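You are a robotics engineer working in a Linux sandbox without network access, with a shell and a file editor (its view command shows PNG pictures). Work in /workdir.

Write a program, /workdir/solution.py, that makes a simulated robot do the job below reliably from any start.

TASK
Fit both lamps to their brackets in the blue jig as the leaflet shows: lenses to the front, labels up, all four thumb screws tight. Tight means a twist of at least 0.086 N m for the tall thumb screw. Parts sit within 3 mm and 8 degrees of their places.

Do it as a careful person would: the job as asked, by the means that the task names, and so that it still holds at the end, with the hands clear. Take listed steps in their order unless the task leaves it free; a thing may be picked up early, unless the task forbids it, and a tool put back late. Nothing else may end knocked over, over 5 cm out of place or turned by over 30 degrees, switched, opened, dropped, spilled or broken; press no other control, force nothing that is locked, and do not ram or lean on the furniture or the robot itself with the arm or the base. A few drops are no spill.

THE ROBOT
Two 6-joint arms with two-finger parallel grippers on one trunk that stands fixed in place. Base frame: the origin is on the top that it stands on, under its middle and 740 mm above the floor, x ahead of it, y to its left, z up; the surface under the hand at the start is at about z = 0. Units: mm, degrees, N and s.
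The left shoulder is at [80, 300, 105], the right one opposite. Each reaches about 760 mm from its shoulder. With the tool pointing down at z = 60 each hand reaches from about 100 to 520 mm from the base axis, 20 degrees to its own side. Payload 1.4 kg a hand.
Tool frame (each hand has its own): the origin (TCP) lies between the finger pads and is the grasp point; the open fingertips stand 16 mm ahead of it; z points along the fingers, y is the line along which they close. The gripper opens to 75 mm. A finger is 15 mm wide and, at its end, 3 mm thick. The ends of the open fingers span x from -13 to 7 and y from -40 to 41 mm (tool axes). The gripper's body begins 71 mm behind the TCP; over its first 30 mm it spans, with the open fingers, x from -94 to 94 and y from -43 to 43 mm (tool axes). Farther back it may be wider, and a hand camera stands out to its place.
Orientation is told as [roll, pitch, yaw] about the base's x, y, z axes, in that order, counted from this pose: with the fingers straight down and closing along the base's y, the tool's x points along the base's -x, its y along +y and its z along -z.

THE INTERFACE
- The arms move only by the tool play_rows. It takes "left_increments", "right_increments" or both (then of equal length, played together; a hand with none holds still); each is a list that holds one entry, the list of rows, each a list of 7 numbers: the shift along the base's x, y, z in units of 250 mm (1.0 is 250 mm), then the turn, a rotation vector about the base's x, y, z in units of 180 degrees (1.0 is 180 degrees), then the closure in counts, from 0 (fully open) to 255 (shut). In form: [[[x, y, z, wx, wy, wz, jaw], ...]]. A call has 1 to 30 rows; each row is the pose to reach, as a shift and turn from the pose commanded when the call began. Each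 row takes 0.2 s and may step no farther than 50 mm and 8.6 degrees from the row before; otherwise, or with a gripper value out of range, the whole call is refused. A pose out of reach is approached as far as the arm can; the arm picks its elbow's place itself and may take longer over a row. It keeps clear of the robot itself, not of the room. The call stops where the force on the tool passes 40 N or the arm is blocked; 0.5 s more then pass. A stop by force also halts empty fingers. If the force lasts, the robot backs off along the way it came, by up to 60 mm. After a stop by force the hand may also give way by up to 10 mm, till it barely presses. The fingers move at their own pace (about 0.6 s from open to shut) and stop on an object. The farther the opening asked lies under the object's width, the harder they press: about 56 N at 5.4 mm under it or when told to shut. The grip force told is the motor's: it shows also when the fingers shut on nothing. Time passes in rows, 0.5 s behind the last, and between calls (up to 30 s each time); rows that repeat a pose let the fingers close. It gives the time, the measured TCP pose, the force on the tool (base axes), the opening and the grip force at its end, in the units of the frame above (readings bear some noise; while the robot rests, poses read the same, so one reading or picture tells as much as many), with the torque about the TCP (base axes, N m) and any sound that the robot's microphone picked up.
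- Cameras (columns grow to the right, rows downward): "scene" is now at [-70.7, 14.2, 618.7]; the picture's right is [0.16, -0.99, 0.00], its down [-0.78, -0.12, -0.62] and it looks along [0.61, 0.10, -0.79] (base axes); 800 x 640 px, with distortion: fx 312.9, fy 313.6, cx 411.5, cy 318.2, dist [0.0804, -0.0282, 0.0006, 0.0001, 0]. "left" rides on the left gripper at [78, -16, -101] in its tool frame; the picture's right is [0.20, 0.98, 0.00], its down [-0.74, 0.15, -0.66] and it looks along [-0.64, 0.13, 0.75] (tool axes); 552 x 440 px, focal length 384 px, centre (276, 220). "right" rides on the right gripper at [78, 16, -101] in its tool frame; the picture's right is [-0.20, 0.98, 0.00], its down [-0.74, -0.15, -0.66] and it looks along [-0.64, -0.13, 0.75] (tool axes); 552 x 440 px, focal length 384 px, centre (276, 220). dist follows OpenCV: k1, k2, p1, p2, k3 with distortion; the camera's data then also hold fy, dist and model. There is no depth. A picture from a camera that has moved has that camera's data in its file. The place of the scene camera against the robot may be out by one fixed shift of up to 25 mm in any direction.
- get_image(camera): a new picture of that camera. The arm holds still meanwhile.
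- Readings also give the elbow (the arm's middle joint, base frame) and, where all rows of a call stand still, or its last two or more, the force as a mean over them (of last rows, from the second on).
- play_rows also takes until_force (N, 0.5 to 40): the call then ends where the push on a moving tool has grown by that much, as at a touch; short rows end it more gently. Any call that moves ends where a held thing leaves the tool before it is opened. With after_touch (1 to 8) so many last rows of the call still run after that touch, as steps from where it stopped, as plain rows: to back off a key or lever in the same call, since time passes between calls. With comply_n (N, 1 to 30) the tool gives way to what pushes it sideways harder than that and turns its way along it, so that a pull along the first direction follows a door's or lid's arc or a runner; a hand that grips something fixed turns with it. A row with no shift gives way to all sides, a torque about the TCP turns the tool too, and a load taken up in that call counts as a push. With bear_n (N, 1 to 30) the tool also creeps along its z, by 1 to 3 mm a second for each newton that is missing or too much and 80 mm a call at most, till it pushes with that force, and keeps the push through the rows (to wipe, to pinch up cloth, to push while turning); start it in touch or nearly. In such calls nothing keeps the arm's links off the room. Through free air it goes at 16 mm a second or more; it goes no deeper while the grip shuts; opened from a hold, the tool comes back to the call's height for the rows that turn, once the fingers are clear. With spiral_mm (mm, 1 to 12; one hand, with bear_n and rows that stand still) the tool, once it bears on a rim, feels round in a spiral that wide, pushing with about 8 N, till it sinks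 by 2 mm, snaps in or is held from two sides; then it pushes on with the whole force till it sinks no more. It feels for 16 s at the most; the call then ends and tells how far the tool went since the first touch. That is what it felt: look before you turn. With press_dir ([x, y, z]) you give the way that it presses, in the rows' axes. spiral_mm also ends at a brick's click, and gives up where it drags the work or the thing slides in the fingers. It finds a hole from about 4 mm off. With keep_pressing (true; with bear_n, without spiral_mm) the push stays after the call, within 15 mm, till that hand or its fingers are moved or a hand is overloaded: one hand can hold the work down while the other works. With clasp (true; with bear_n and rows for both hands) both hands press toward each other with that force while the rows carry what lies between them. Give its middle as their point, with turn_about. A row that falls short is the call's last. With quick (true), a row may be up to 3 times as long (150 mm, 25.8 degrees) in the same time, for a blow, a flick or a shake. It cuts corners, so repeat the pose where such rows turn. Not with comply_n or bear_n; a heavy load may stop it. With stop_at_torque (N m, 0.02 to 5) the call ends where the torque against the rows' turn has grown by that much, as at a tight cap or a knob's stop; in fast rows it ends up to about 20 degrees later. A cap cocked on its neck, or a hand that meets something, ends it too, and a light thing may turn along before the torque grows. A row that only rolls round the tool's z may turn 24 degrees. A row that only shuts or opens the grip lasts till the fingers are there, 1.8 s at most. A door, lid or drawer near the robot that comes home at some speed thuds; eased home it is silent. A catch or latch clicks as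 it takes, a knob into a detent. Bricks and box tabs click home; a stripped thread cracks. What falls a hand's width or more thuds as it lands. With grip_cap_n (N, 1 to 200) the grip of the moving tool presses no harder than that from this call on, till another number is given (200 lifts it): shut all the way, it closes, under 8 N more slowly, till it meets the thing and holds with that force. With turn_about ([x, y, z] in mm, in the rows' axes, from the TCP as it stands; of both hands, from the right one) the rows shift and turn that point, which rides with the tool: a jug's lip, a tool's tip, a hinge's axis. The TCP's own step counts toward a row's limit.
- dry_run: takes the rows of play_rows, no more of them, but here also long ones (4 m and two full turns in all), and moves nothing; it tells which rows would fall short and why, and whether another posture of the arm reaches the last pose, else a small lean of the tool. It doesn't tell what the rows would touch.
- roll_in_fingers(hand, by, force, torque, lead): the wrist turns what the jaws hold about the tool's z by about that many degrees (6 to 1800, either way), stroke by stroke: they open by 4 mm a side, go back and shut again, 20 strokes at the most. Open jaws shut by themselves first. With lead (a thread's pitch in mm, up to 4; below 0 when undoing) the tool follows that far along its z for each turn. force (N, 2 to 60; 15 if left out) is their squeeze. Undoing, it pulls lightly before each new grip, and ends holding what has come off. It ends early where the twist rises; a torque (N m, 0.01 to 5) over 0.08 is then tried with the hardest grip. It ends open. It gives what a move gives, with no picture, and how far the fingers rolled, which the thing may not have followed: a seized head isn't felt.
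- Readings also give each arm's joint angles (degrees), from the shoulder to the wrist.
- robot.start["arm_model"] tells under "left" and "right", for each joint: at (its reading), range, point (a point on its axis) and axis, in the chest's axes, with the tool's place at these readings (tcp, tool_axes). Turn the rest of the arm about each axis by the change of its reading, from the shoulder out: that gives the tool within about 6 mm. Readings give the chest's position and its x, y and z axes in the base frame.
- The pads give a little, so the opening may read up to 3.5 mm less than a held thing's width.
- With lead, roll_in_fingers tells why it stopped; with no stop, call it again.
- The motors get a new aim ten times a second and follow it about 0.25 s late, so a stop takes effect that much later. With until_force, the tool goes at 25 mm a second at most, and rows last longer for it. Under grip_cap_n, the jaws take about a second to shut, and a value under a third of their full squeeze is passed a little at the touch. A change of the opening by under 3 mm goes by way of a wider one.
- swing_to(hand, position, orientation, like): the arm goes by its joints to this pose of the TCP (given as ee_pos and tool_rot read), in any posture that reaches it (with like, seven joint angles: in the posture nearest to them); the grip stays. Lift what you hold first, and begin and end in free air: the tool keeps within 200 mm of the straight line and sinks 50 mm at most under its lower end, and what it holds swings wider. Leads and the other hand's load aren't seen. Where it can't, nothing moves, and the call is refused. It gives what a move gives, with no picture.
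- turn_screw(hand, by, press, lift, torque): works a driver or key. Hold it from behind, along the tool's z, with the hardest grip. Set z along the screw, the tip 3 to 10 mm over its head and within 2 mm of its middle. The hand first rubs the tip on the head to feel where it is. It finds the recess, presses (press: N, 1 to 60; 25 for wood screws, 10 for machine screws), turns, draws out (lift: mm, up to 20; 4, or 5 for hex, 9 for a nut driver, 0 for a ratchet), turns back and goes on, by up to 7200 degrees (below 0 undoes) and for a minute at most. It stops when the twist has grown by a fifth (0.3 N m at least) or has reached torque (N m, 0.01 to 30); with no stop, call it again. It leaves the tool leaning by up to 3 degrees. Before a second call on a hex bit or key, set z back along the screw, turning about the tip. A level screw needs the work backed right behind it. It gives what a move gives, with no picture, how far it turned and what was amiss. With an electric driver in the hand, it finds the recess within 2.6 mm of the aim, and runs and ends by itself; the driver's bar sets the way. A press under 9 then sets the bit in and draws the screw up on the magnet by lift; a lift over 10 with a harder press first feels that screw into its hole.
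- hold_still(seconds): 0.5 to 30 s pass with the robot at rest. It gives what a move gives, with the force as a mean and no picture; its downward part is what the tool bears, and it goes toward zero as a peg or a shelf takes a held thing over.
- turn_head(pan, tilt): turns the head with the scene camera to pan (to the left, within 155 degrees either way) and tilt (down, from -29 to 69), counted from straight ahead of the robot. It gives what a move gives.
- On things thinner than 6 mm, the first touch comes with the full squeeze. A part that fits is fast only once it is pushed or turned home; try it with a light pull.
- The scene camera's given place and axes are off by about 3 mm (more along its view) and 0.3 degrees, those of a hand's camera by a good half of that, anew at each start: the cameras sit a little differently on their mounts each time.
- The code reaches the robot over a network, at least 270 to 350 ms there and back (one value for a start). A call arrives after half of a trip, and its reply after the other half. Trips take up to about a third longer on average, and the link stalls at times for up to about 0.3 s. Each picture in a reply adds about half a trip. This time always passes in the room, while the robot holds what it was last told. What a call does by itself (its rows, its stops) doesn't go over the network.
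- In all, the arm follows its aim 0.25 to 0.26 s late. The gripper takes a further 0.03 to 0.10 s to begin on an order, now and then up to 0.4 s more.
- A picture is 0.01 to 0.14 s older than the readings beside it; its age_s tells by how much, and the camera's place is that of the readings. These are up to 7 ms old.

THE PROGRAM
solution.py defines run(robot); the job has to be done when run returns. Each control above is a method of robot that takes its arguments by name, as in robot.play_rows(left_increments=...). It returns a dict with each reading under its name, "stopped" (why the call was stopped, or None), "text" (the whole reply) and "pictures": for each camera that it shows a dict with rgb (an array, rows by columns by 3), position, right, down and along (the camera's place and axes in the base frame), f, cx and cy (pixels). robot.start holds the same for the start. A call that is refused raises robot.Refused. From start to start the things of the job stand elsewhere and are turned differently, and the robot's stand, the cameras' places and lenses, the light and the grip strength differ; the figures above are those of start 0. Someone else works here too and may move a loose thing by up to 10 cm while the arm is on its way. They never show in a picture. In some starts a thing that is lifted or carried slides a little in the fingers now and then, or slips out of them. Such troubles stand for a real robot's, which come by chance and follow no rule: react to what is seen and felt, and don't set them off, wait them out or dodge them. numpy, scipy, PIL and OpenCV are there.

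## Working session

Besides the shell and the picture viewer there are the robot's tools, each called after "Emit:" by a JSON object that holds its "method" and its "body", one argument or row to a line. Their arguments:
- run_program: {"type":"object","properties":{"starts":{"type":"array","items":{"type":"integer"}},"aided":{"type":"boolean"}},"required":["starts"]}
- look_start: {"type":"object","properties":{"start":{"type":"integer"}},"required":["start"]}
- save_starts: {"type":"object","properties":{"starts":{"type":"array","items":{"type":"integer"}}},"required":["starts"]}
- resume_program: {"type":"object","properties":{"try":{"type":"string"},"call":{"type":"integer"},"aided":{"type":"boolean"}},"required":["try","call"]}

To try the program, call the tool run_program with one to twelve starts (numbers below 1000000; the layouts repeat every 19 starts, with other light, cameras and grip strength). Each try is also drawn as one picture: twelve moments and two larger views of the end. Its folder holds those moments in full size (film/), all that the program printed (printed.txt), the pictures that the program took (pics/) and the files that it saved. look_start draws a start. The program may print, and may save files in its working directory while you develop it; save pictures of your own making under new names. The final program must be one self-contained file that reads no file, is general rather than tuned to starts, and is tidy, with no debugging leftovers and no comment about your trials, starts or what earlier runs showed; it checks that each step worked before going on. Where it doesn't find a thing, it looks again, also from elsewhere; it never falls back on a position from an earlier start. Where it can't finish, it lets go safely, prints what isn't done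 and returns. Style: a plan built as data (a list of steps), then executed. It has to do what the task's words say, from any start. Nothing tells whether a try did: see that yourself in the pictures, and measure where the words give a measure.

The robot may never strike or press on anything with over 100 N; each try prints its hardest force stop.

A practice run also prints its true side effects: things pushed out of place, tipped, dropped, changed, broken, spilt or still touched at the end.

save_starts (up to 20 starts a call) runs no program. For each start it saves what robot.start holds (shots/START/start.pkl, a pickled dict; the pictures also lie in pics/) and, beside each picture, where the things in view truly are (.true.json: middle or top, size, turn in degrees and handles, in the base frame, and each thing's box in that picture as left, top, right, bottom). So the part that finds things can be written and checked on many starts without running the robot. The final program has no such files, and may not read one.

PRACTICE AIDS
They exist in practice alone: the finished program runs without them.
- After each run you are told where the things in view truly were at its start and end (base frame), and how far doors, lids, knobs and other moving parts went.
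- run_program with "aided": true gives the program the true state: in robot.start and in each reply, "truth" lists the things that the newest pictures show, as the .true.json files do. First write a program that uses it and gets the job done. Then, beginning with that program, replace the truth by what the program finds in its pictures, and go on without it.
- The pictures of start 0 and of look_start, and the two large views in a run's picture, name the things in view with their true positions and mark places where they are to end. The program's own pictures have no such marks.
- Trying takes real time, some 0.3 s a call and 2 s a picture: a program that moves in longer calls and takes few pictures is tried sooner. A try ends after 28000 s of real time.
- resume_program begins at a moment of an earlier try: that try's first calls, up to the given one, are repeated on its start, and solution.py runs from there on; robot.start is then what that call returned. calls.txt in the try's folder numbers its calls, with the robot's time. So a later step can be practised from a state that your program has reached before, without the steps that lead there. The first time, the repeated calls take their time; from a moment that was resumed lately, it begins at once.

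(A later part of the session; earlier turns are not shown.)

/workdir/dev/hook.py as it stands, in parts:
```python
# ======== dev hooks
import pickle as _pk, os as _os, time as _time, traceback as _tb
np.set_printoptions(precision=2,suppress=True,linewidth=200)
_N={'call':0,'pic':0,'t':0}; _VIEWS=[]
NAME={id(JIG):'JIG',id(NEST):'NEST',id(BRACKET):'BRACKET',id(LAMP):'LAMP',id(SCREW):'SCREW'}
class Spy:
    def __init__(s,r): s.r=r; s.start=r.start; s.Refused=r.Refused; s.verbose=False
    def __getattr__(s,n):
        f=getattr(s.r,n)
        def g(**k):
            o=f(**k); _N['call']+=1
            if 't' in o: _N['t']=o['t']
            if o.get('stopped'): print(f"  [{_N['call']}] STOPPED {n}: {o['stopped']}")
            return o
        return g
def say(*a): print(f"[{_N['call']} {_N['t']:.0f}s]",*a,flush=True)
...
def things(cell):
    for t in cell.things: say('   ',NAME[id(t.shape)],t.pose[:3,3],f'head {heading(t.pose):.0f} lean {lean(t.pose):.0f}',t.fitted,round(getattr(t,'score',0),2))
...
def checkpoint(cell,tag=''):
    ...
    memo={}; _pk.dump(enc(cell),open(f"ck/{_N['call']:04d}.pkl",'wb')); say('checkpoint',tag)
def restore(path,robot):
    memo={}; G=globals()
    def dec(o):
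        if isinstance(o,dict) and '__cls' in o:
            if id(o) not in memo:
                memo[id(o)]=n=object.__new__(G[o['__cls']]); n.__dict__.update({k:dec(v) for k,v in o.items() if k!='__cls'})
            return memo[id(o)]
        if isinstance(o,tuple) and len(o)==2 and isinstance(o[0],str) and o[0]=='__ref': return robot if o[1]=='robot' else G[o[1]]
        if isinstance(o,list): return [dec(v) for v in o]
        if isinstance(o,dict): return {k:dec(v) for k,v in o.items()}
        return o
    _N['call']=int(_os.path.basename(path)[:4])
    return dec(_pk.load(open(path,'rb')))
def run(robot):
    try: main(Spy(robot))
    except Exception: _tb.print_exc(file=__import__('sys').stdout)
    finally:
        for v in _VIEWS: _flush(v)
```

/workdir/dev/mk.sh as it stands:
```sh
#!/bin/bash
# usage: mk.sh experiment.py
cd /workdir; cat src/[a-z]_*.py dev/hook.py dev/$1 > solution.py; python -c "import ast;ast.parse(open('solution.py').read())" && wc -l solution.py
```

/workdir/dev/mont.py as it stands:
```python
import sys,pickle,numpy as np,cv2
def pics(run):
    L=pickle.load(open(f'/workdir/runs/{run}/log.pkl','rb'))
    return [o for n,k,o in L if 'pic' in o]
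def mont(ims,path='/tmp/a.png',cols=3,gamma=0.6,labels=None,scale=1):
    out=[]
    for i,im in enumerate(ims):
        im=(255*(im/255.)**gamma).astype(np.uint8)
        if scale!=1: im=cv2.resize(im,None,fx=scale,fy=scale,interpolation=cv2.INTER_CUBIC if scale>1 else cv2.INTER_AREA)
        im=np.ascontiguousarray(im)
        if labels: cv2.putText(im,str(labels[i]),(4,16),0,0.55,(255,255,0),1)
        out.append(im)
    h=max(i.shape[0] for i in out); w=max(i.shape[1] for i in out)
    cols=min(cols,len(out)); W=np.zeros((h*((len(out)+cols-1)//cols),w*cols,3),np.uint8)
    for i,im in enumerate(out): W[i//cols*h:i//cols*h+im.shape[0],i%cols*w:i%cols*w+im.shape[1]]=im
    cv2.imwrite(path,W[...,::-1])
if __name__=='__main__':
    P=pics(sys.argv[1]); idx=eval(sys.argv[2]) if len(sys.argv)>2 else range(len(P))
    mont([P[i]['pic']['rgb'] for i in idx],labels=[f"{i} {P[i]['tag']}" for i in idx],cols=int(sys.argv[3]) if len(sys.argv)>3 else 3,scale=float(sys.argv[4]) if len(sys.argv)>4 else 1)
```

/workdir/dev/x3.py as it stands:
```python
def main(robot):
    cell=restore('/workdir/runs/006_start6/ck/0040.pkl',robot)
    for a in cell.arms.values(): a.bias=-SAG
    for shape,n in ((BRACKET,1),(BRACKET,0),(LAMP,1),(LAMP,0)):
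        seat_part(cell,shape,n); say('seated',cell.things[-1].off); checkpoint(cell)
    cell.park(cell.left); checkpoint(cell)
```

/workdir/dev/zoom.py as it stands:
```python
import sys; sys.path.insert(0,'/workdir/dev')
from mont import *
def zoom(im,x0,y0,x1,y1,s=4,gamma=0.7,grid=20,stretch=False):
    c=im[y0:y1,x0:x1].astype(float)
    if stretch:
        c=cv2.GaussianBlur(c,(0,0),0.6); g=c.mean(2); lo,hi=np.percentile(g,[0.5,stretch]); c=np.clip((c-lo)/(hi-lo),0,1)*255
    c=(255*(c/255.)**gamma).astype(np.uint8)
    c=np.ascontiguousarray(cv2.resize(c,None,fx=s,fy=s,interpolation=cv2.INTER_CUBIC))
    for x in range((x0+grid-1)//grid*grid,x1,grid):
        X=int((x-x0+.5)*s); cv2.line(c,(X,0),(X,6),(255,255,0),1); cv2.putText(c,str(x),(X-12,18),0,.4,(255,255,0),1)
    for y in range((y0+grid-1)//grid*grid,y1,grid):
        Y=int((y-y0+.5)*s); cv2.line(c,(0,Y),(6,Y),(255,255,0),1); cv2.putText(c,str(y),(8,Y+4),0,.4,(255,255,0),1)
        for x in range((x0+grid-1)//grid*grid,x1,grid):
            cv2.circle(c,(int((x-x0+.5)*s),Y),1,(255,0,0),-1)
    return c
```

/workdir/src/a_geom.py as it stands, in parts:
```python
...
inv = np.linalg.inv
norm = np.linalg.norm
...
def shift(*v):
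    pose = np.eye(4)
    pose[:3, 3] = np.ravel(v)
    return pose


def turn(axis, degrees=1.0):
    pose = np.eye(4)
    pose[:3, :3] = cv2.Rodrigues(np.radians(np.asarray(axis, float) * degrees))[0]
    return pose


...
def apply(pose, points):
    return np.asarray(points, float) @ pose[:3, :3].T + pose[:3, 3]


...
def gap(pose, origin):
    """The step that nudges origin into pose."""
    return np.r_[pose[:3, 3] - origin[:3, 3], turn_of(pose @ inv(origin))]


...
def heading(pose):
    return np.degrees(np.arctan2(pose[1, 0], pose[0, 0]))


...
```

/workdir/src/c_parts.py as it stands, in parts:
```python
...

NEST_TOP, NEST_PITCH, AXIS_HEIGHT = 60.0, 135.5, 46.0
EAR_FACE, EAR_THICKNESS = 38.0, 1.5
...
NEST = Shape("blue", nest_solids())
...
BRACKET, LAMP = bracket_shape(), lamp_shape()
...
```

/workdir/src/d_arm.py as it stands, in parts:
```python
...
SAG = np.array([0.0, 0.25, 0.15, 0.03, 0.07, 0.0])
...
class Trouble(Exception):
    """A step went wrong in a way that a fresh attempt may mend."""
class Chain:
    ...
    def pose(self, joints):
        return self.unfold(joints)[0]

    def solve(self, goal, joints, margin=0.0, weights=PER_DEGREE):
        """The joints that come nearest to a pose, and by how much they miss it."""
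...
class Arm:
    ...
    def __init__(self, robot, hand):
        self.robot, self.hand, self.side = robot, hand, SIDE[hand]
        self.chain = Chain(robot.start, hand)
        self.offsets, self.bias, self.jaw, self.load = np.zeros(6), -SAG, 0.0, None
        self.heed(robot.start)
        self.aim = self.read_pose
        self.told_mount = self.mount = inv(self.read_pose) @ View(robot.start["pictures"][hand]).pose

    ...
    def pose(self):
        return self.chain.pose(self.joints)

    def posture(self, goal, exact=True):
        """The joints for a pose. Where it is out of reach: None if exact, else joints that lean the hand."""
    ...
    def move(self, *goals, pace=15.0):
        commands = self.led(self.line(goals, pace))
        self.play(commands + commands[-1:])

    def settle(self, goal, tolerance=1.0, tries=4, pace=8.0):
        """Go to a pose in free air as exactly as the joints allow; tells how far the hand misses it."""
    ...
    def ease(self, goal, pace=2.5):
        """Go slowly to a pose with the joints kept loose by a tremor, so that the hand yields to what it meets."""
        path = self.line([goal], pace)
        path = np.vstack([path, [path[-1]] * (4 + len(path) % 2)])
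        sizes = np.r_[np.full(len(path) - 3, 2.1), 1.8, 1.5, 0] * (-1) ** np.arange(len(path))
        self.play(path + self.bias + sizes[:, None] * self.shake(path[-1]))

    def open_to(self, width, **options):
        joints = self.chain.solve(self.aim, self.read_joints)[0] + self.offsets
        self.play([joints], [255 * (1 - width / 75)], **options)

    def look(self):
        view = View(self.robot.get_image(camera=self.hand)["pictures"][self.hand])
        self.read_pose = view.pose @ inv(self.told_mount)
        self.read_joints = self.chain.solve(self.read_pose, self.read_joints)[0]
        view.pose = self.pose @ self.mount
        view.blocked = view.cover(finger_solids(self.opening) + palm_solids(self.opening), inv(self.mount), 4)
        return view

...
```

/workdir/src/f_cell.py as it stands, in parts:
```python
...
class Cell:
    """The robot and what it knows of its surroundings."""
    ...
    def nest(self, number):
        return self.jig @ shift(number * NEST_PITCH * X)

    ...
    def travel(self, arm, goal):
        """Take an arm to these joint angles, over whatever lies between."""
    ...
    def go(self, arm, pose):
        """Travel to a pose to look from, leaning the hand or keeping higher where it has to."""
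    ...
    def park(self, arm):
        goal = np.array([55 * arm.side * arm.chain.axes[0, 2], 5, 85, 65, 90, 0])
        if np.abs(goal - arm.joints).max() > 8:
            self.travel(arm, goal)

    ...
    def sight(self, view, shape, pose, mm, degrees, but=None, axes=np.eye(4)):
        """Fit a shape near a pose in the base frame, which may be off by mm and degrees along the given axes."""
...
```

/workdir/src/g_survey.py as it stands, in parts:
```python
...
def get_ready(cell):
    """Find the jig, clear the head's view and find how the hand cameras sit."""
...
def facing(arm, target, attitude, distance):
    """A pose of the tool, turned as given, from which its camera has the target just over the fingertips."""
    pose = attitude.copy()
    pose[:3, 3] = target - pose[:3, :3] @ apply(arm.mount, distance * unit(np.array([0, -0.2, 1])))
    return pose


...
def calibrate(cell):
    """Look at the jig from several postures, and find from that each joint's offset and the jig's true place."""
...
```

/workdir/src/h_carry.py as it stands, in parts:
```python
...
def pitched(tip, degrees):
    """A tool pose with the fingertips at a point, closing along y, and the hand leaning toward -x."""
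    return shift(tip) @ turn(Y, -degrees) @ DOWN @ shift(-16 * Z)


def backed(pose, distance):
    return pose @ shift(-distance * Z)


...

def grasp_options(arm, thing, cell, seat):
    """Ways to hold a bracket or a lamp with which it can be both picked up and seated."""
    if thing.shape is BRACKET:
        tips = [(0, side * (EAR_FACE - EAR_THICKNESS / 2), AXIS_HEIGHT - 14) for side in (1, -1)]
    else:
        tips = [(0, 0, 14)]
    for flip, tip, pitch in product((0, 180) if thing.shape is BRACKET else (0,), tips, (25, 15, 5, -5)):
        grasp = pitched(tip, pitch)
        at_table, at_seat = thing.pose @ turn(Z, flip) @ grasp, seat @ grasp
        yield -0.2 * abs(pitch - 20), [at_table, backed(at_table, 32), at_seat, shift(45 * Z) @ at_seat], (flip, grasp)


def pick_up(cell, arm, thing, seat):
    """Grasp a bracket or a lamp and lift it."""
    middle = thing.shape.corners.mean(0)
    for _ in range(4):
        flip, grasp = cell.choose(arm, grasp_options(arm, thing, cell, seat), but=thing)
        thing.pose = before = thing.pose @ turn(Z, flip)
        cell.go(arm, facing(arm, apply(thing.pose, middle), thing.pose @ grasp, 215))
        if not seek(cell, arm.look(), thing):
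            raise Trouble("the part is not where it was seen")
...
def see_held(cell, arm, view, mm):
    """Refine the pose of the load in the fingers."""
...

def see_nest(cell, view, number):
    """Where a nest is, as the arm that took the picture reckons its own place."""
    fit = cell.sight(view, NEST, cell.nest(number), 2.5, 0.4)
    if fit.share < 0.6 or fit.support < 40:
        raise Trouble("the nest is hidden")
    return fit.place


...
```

```bash
cd /workdir; sed -i 's/NEST_TOP, NEST_PITCH, AXIS_HEIGHT = 60.0, 135.5/NEST_TOP, NEST_PITCH, AXIS_HEIGHT = 62.0, 135.7/' src/c_parts.py; head -30 runs/010_start6/printed.txt; cat >> dev/lib.py <<'E'
def offline(path):
    G=globals(); src=open('/workdir/dev/hook.py').read()
    if 'restore' not in G:
        exec(src[src.index('NAME={'):src.index('class Spy')]+'import pickle as _pk, os as _os\n_N={}\n'+src[src.index('def restore'):src.index('def run(')],G)
    return G['restore']('/workdir/runs/'+path,None)
E
cd dev; python - <<'E'
from lib import *
c=offline('010_start6/ck/0089.pkl'); a=c.left
th=[t for t in c.things if t.shape is LAMP][0]
for m,poses,tag in grasp_options(a,th,c,c.nest(1)@shift(46*Z)):
    for P in poses:
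        q=a.posture(P,False); print(m,P[:3,3],q,gap(a.chain.pose(q),P),a.posture(P) is None)
E
```

```text
[43 99s]   sight BRACKET share 0.87 n 181 at [204.29 111.67  -0.65] moved [ 2.64  1.84 -0.65  0.46  0.7  -2.34]
[44 104s]   settle left 1 calls [ 0.02  0.63  0.43 -0.16 -0.15  0.07] bias [ 0.06 -0.1  -0.25  0.01 -0.06  0.03]
[45 104s]   sight BRACKET share 0.94 n 215 at [204.68 110.26  -1.71] moved [ 0.39 -1.42 -1.06 -0.08 -0.25  0.78]
[47 110s]   settle left 1 calls [-0.47  0.6   0.4  -0.01 -0.11  0.07] bias [ 0.06  0.05 -0.34  0.03 -0.1  -0.02]
[51 118s]   sight BRACKET share 0.94 n 211 at [204.98 109.87  44.4 ] moved [ 0.98  1.53  0.08  0.14 -0.47  0.1 ]
[54 133s]   settle left 2 calls [-0.31 -1.1  -0.48  0.12  0.17 -0.09] bias [ 0.02 -0.29 -0.2  -0.22  0.02 -0.02]
[55 133s]   sight BRACKET share 0.87 n 191 at [438.06  12.59  94.49] moved [ 1.93 -0.02 -0.79 -0.02 -2.36 -0.12]
[55 133s]   sight NEST share 0.89 n 53 at [438.83  14.85  59.4 ] moved [ 1.38  0.97 -0.67 -0.02 -0.17 -0.06]
[56 138s]   settle left 1 calls [ 0.43  0.5  -1.16  0.11 -0.11  0.01] bias [ 0.04 -0.26 -0.38 -0.04 -0.05  0.02]
[57 138s]   sight BRACKET share 0.83 n 155 at [438.    14.8   69.68] moved [-0.12  0.08  0.03 -0.22 -0.5  -0.22]
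[57 138s]   sight NEST share 0.95 n 162 at [438.61  14.93  59.02] moved [ 1.16  1.04 -1.05 -0.17 -0.07 -0.19]
[59 146s]   settle left 2 calls [-0.03 -0.66  0.45  0.05 -0.02  0.01] bias [ 0.03 -0.5  -0.25 -0.07 -0.09 -0.01]
[65 156s]   sight BRACKET share 0.69 n 138 at [436.4   15.31  61.66] moved [-2.2   0.38  2.64 -0.26 -0.46 -0.66]
[65 156s]   sight NEST share 0.92 n 131 at [438.18  14.15  59.99] moved [ 0.74  0.26 -0.07 -0.19 -0.03 -0.28]
[65 156s] seated [-1.8   1.12  1.67 -0.23 -0.5  -0.57]
[65 156s] checkpoint 
[67 160s]   sight BRACKET share 0.86 n 173 at [301.84 259.85  -0.84] moved [ 2.92 -0.36 -0.84  0.18  0.25 -0.58]
[69 168s]   settle left 2 calls [ 0.38 -0.1  -0.2  -0.13 -0.09 -0.07] bias [ 0.27 -0.41 -0.17  0.15  0.21  0.17]
[70 168s]   sight BRACKET share 0.94 n 214 at [300.98 260.4   -1.47] moved [-0.85  0.55 -0.63  0.18  0.1  -0.19]
[72 172s]   settle left 1 calls [ 0.23 -0.08  0.21 -0.19 -0.    0.2 ] bias [ 0.33 -0.43 -0.13  0.13  0.29  0.1 ]
[76 179s]   sight BRACKET share 0.96 n 215 at [298.76 259.25  44.81] moved [-1.16 -0.67 -2.03 -0.18  0.73 -0.13]
[79 191s]   settle left 2 calls [-0.6   0.66 -0.18  0.25 -0.04 -0.03] bias [ 0.1  -0.43 -0.11 -0.17  0.13  0.08]
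[80 191s]   sight BRACKET share 0.86 n 193 at [300.25  16.22  95.2 ] moved [-0.02 -0.01  0.   -0.11 -0.14 -0.03]
[80 191s]   sight NEST share 0.89 n 55 at [303.06  16.45  60.14] moved [ 1.11  0.62  0.07  0.   -0.14 -0.04]
[81 196s]   settle left 1 calls [-0.04  0.9   0.17  0.14 -0.04  0.07] bias [ 0.12 -0.39 -0.13 -0.23  0.07  0.08]
[82 196s]   sight BRACKET share 0.85 n 162 at [301.49  17.12  71.93] moved [-0.06  0.09  0.11  0.14  0.15 -0.21]
[82 196s]   sight NEST share 0.94 n 152 at [302.47  16.51  60.14] moved [ 0.51  0.68  0.07 -0.17 -0.03 -0.15]
[83 200s]   settle left 1 calls [ 0.44 -0.36 -0.49 -0.01 -0.19 -0.02] bias [ 0.09 -0.39 -0.2  -0.09  0.    0.08]
[89 210s]   sight BRACKET share 0.85 n 145 at [302.37  15.54  60.71] moved [-0.1  -0.97  0.57 -0.06 -0.02 -0.42]
[89 210s]   sight NEST share 0.96 n 126 at [302.09  15.4   60.94] moved [ 0.14 -0.43  0.87 -0.27  0.02 -0.3 ]
-1.0 [391.02 144.32  61.8 ] [ 29.67  16.7   99.34  54.76 113.34  67.77] [-0.  0.  0. -0. -0. -0.] False
-1.0 [380.66 135.63  90.8 ] [ 31.75  14.96  94.87  61.87 113.66  70.01] [-0.  0.  0. -0. -0. -0.] False
-1.0 [430.88  13.98 134.57] [ 40.    35.32  56.28  68.53 105.48  36.45] [-0.  0. -0. -0. -0. -0.] False
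-1.0 [430.88  13.98 179.57] [ 40.    41.    35.88  83.   105.48  36.41] [-0.    0.   -0.01 -0.15 -0.19 -0.05] True
-1.0 [393.03 146.01  62.75] [ 24.91  19.96  94.03  59.53 103.55  64.14] [ 0. -0.  0.  0.  0.  0.] False
-1.0 [386.69 140.68  93.66] [ 26.09  18.45  88.97  66.38 103.68  65.35] [ 0. -0.  0.  0.  0.  0.] False
-1.0 [433.5   13.94 135.52] [37.49 45.97 36.72 83.   98.83 35.55] [-0.04  0.03 -0.05 -1.32 -1.69 -0.18] True
-1.0 [433.5   13.94 180.52] [37.47 41.35 34.91 83.   98.69 35.03] [-0.13  0.12 -0.2  -5.18 -6.75 -0.7 ] True
-3.0 [395.14 147.77  63.24] [20.47 24.44 88.12 64.97 94.35 60.38] [ 0. -0.  0.  0.  0. -0.] False
-3.0 [393.   145.98  95.12] [20.83 23.45 82.26 71.85 94.36 60.74] [ 0. -0.  0.  0.  0. -0.] False
-3.0 [436.25  13.9  136.01] [35.08 46.51 35.93 83.   92.38 34.47] [-0.19  0.14 -0.23 -6.39 -8.28  0.23] True
-3.0 [436.25  13.9  181.01] [34.96 41.87 34.19 83.   92.09 34.62] [ -0.29   0.21  -0.4  -10.31 -13.31   0.41] True
-5.0 [397.27 149.56  63.24] [16.48 30.   81.63 71.13 85.83 56.39] [ 0. -0.  0.  0.  0. -0.] False
-5.0 [399.41 151.36  95.12] [16.15 29.8  74.67 78.32 85.85 56.05] [ 0. -0.  0.  0.  0. -0.] False
-5.0 [439.04  13.86 136.01] [32.69 47.21 35.37 83.   86.07 34.3 ] [ -0.37   0.22  -0.4  -11.28 -14.76   2.41] True
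-5.0 [439.04  13.86 181.01] [32.41 42.58 33.74 83.   85.41 35.12] [ -0.47   0.27  -0.59 -15.34 -19.53   3.33] True
```

```bash
cd /workdir/dev; python - <<'E'
from lib import *
c=offline('010_start6/ck/0089.pkl'); a=c.left
for x,y in ((305,-69),(305,-40),(300,20),(327,120),(257,131)):
  for k in (1,0):
    out=[]
    for name,tip,hs in (('br',(0,37,32),(0,25,36)),('br-',(0,-37,32),(0,25,36)),('lamp',(0,0,46+15),(0,38,50))):
        for h in hs:
            ok=[p for p in range(-5,65,5) if a.chain.solve(shift(x+k*135.7,y,62+h)@pitched(tip,p),a.posture(shift(x+k*135.7,y,62+h)@pitched(tip,p),False),3)[1]<.5]
            out.append(f'{name}{h}:{ok[0] if ok else None}')
    print(x,y,k,out)
E
python dv.py 010_start6 "[43,45,51,55,57,65,80,82,89]" 3
```

```text
305 -69 1 ['br0:20', 'br25:25', 'br36:30', 'br-0:40', 'br-25:40', 'br-36:45', 'lamp0:35', 'lamp38:40', 'lamp50:40']
305 -69 0 ['br0:5', 'br25:10', 'br36:15', 'br-0:20', 'br-25:25', 'br-36:30', 'lamp0:15', 'lamp38:30', 'lamp50:30']
305 -40 1 ['br0:20', 'br25:20', 'br36:25', 'br-0:30', 'br-25:35', 'br-36:35', 'lamp0:30', 'lamp38:35', 'lamp50:35']
305 -40 0 ['br0:0', 'br25:5', 'br36:10', 'br-0:10', 'br-25:20', 'br-36:20', 'lamp0:10', 'lamp38:25', 'lamp50:25']
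300 20 1 ['br0:10', 'br25:15', 'br36:15', 'br-0:20', 'br-25:25', 'br-36:25', 'lamp0:20', 'lamp38:25', 'lamp50:25']
300 20 0 ['br0:-5', 'br25:0', 'br36:0', 'br-0:0', 'br-25:5', 'br-36:10', 'lamp0:5', 'lamp38:15', 'lamp50:20']
327 120 1 ['br0:5', 'br25:10', 'br36:15', 'br-0:10', 'br-25:15', 'br-36:15', 'lamp0:15', 'lamp38:20', 'lamp50:20']
327 120 0 ['br0:-5', 'br25:-5', 'br36:0', 'br-0:-5', 'br-25:0', 'br-36:5', 'lamp0:0', 'lamp38:10', 'lamp50:10']
257 131 1 ['br0:0', 'br25:5', 'br36:5', 'br-0:0', 'br-25:5', 'br-36:10', 'lamp0:5', 'lamp38:10', 'lamp50:15']
257 131 0 ['br0:-5', 'br25:-5', 'br36:-5', 'br-0:-5', 'br-25:-5', 'br-36:-5', 'lamp0:-5', 'lamp38:5', 'lamp50:10']
[43, 45, 51, 55, 57, 65, 67, 70, 76, 80, 82, 89]
```

View /tmp/a.png

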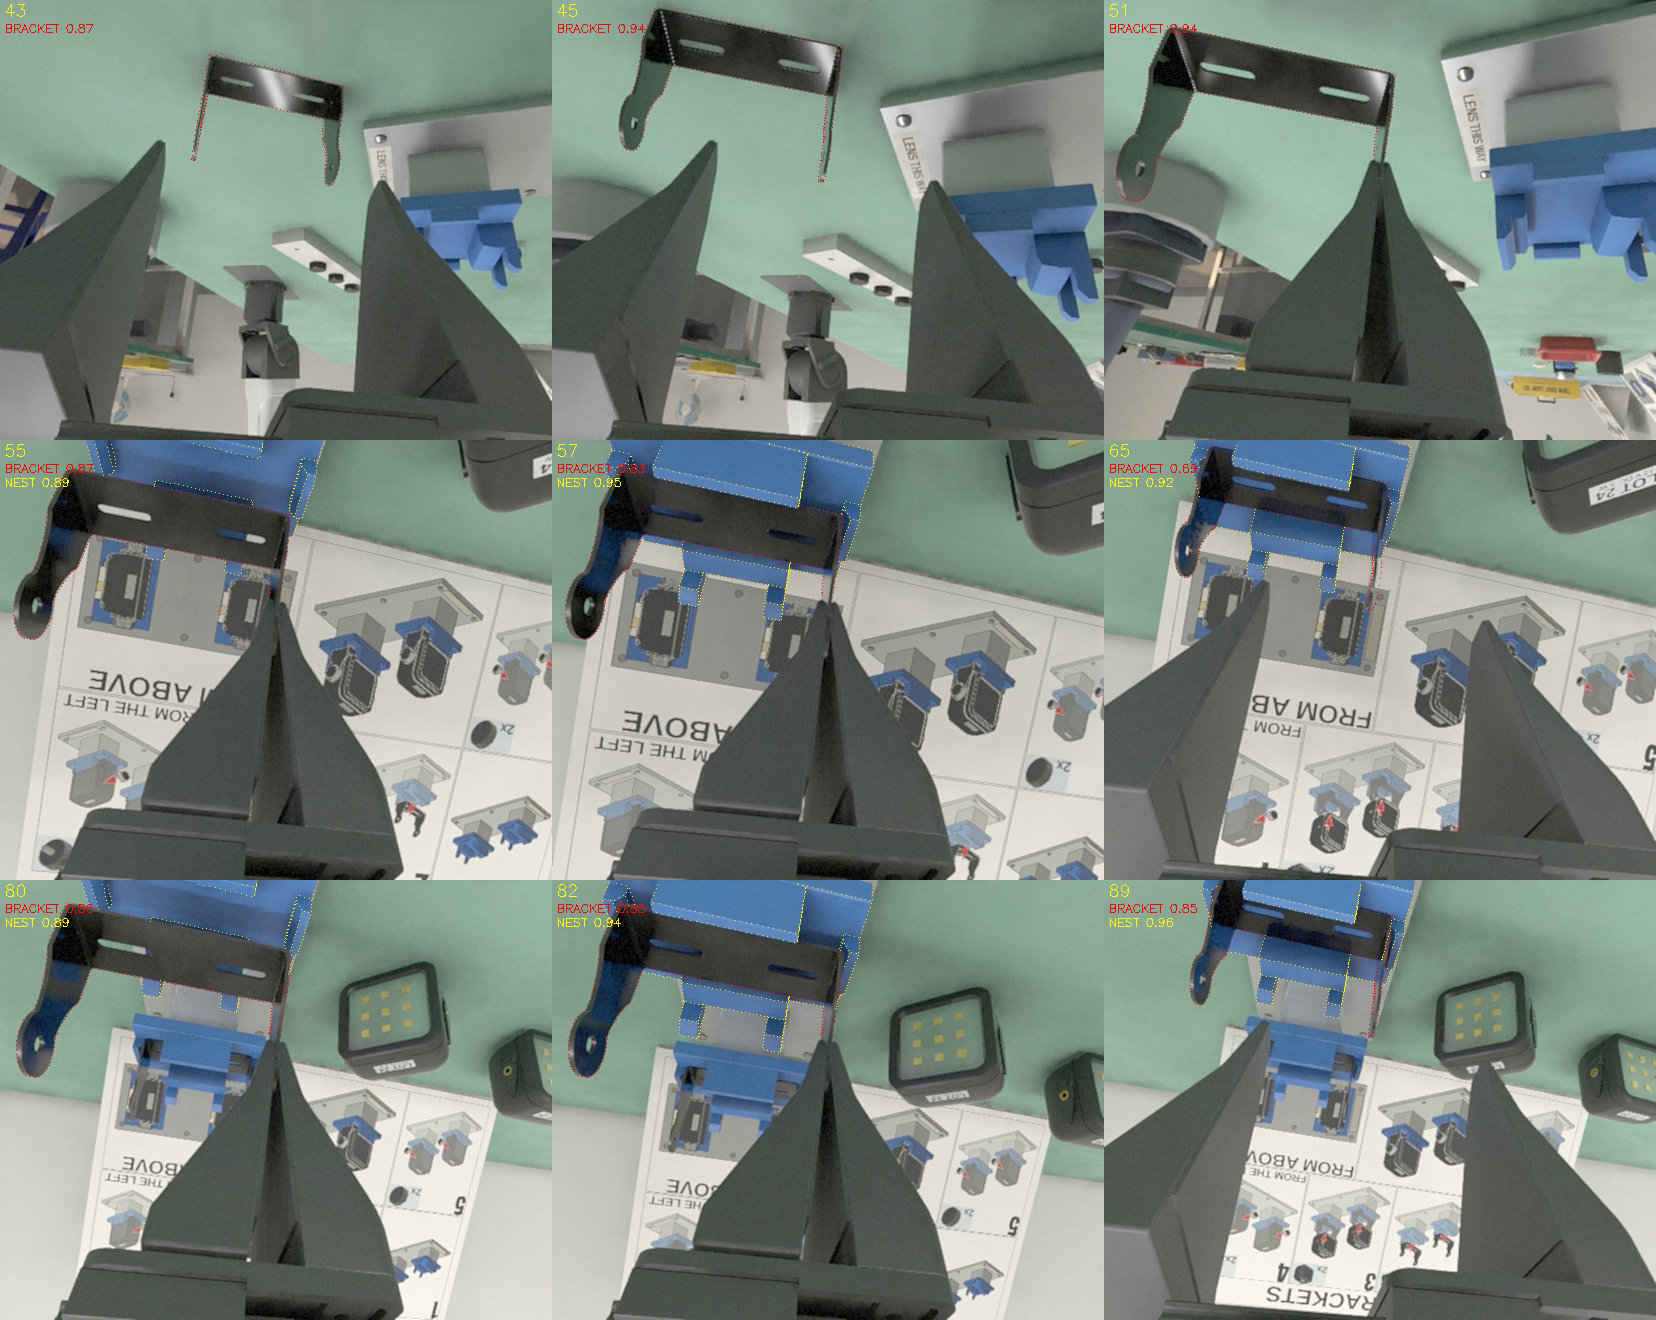

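```bash
cd /workdir; python - <<'E'
p='/workdir/src/h_carry.py'; s=open(p).read()
a=s.index('def grasp_options'); b=s.index('def pick_up')
s=s[:a]+'''def grasp_options(thing, seat):
    """Ways to hold a bracket or a lamp with which it can be both picked up and seated."""
    turns_and_sides = product((0, 180), (1, -1)) if thing.shape is BRACKET else [(0, 0)]
    for (flip, side), pitch in product(turns_and_sides, range(5, 50, 5)):
        if thing.shape is BRACKET:
            grasp = pitched((0, side * (EAR_FACE - EAR_THICKNESS / 2), AXIS_HEIGHT - 13), pitch)
        else:
            grasp = pitched((0, 0, 13 + 5.5 * np.sin(np.radians(pitch))), pitch)
        at_table, at_seat = thing.pose @ turn(Z, flip) @ grasp, seat @ grasp
        yield -0.2 * abs(pitch - 15), [at_table, backed(at_table, 32), at_seat, shift(36 * Z) @ at_seat], (flip, grasp)


'''+s[b:]
s=s.replace("grasp_options(arm, thing, cell, seat)","grasp_options(thing, seat)")
a=s.index('def see_nest'); 
s=s[:a]+'''def see_nest(cell, arm, view, number):
    """Where a nest is as this arm reckons its own place, by the picture if that shows enough of it."""
    fit = cell.sight(view, NEST, cell.nest(number), 2.5, 0.4)
    if fit.share > 0.7 and fit.support > 70:
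        arm.nests[number] = fit.place
    return arm.nests.get(number, cell.nest(number))


def seat_part(cell, shape, number):
    """Put a bracket into a nest, or a lamp into the bracket there."""
    arm = cell.left
    in_nest = shift((AXIS_HEIGHT if shape is LAMP else 0) * Z)
    loose = [thing for thing in cell.things if thing.shape is shape and not thing.fitted]
    if not loose:
        raise Trouble("no such part is in sight")
    thing = min(loose, key=lambda thing: norm(thing.pose[:2, 3] - cell.jig[:2, 3]))
    nest = arm.nests.get(number, cell.nest(number))
    pick_up(cell, arm, thing, nest @ in_nest)

    def tool_for(x, z):
        return nest @ shift(x, 0, z) @ in_nest @ inv(thing.pose)

    high, low, x = (54, 40, 1.0) if shape is LAMP else (40, 12, -1.5)
    cell.travel(arm, arm.posture(tool_for(x, high), exact=False))
    see_held(cell, arm, arm.look(), 1.5)
    arm.settle(tool_for(x, low), tolerance=1.5, tries=3)
    view = arm.look()
    see_held(cell, arm, view, 1.5)
    nest = see_nest(cell, arm, view, number)
    if norm(gap(tool_for(x, low), arm.pose)[:3]) > 1.2:
        arm.settle(tool_for(x, low), tolerance=1.0, tries=3)
    arm.ease(tool_for(x / 2, -1.5), pace=3)
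    arm.open_to(75 if shape is LAMP else 16)
    arm.load, thing.pose = None, nest @ in_nest
    cell.things.append(thing)
    arm.ease(backed(arm.pose, 20), pace=5)
    arm.move(backed(arm.pose, 20))
    arm.open_to(75)
    cell.go(arm, facing(arm, apply(nest, 25 * Z), arm.pose, 205))
    view = arm.look()
    nest = see_nest(cell, arm, view, number)
    fit = cell.sight(view, shape, nest @ in_nest, 1.5, 2, but=thing)
    off = gap(inv(nest) @ fit.place, in_nest)
    thing.fitted, thing.off = True, off


'''
open(p,'w').write(s)
p='/workdir/src/d_arm.py'; s=open(p).read()
s=s.replace("self.offsets, self.bias, self.jaw, self.load = np.zeros(6), -SAG, 0.0, None","self.offsets, self.bias, self.jaw, self.load, self.nests = np.zeros(6), -SAG, 0.0, None, {}")
open(p,'w').write(s)
E
cat > dev/x3.py <<'E'
def main(robot):
    cell=Cell(robot)
    get_ready(cell); say('jig',cell.jig[:3,3],heading(cell.jig)); things(cell)
    calibrate(cell); say('jig',cell.jig[:3,3],heading(cell.jig),cell.left.offsets,cell.right.offsets,cell.head_shift); things(cell)
    checkpoint(cell)
    for shape,n in ((BRACKET,1),(BRACKET,0),(LAMP,1),(LAMP,0)):
        seat_part(cell,shape,n); say('seated',cell.things[-1].off); checkpoint(cell)
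    cell.park(cell.left); checkpoint(cell)
E
dev/mk.sh x3.py
```

```text
1159 solution.py
```

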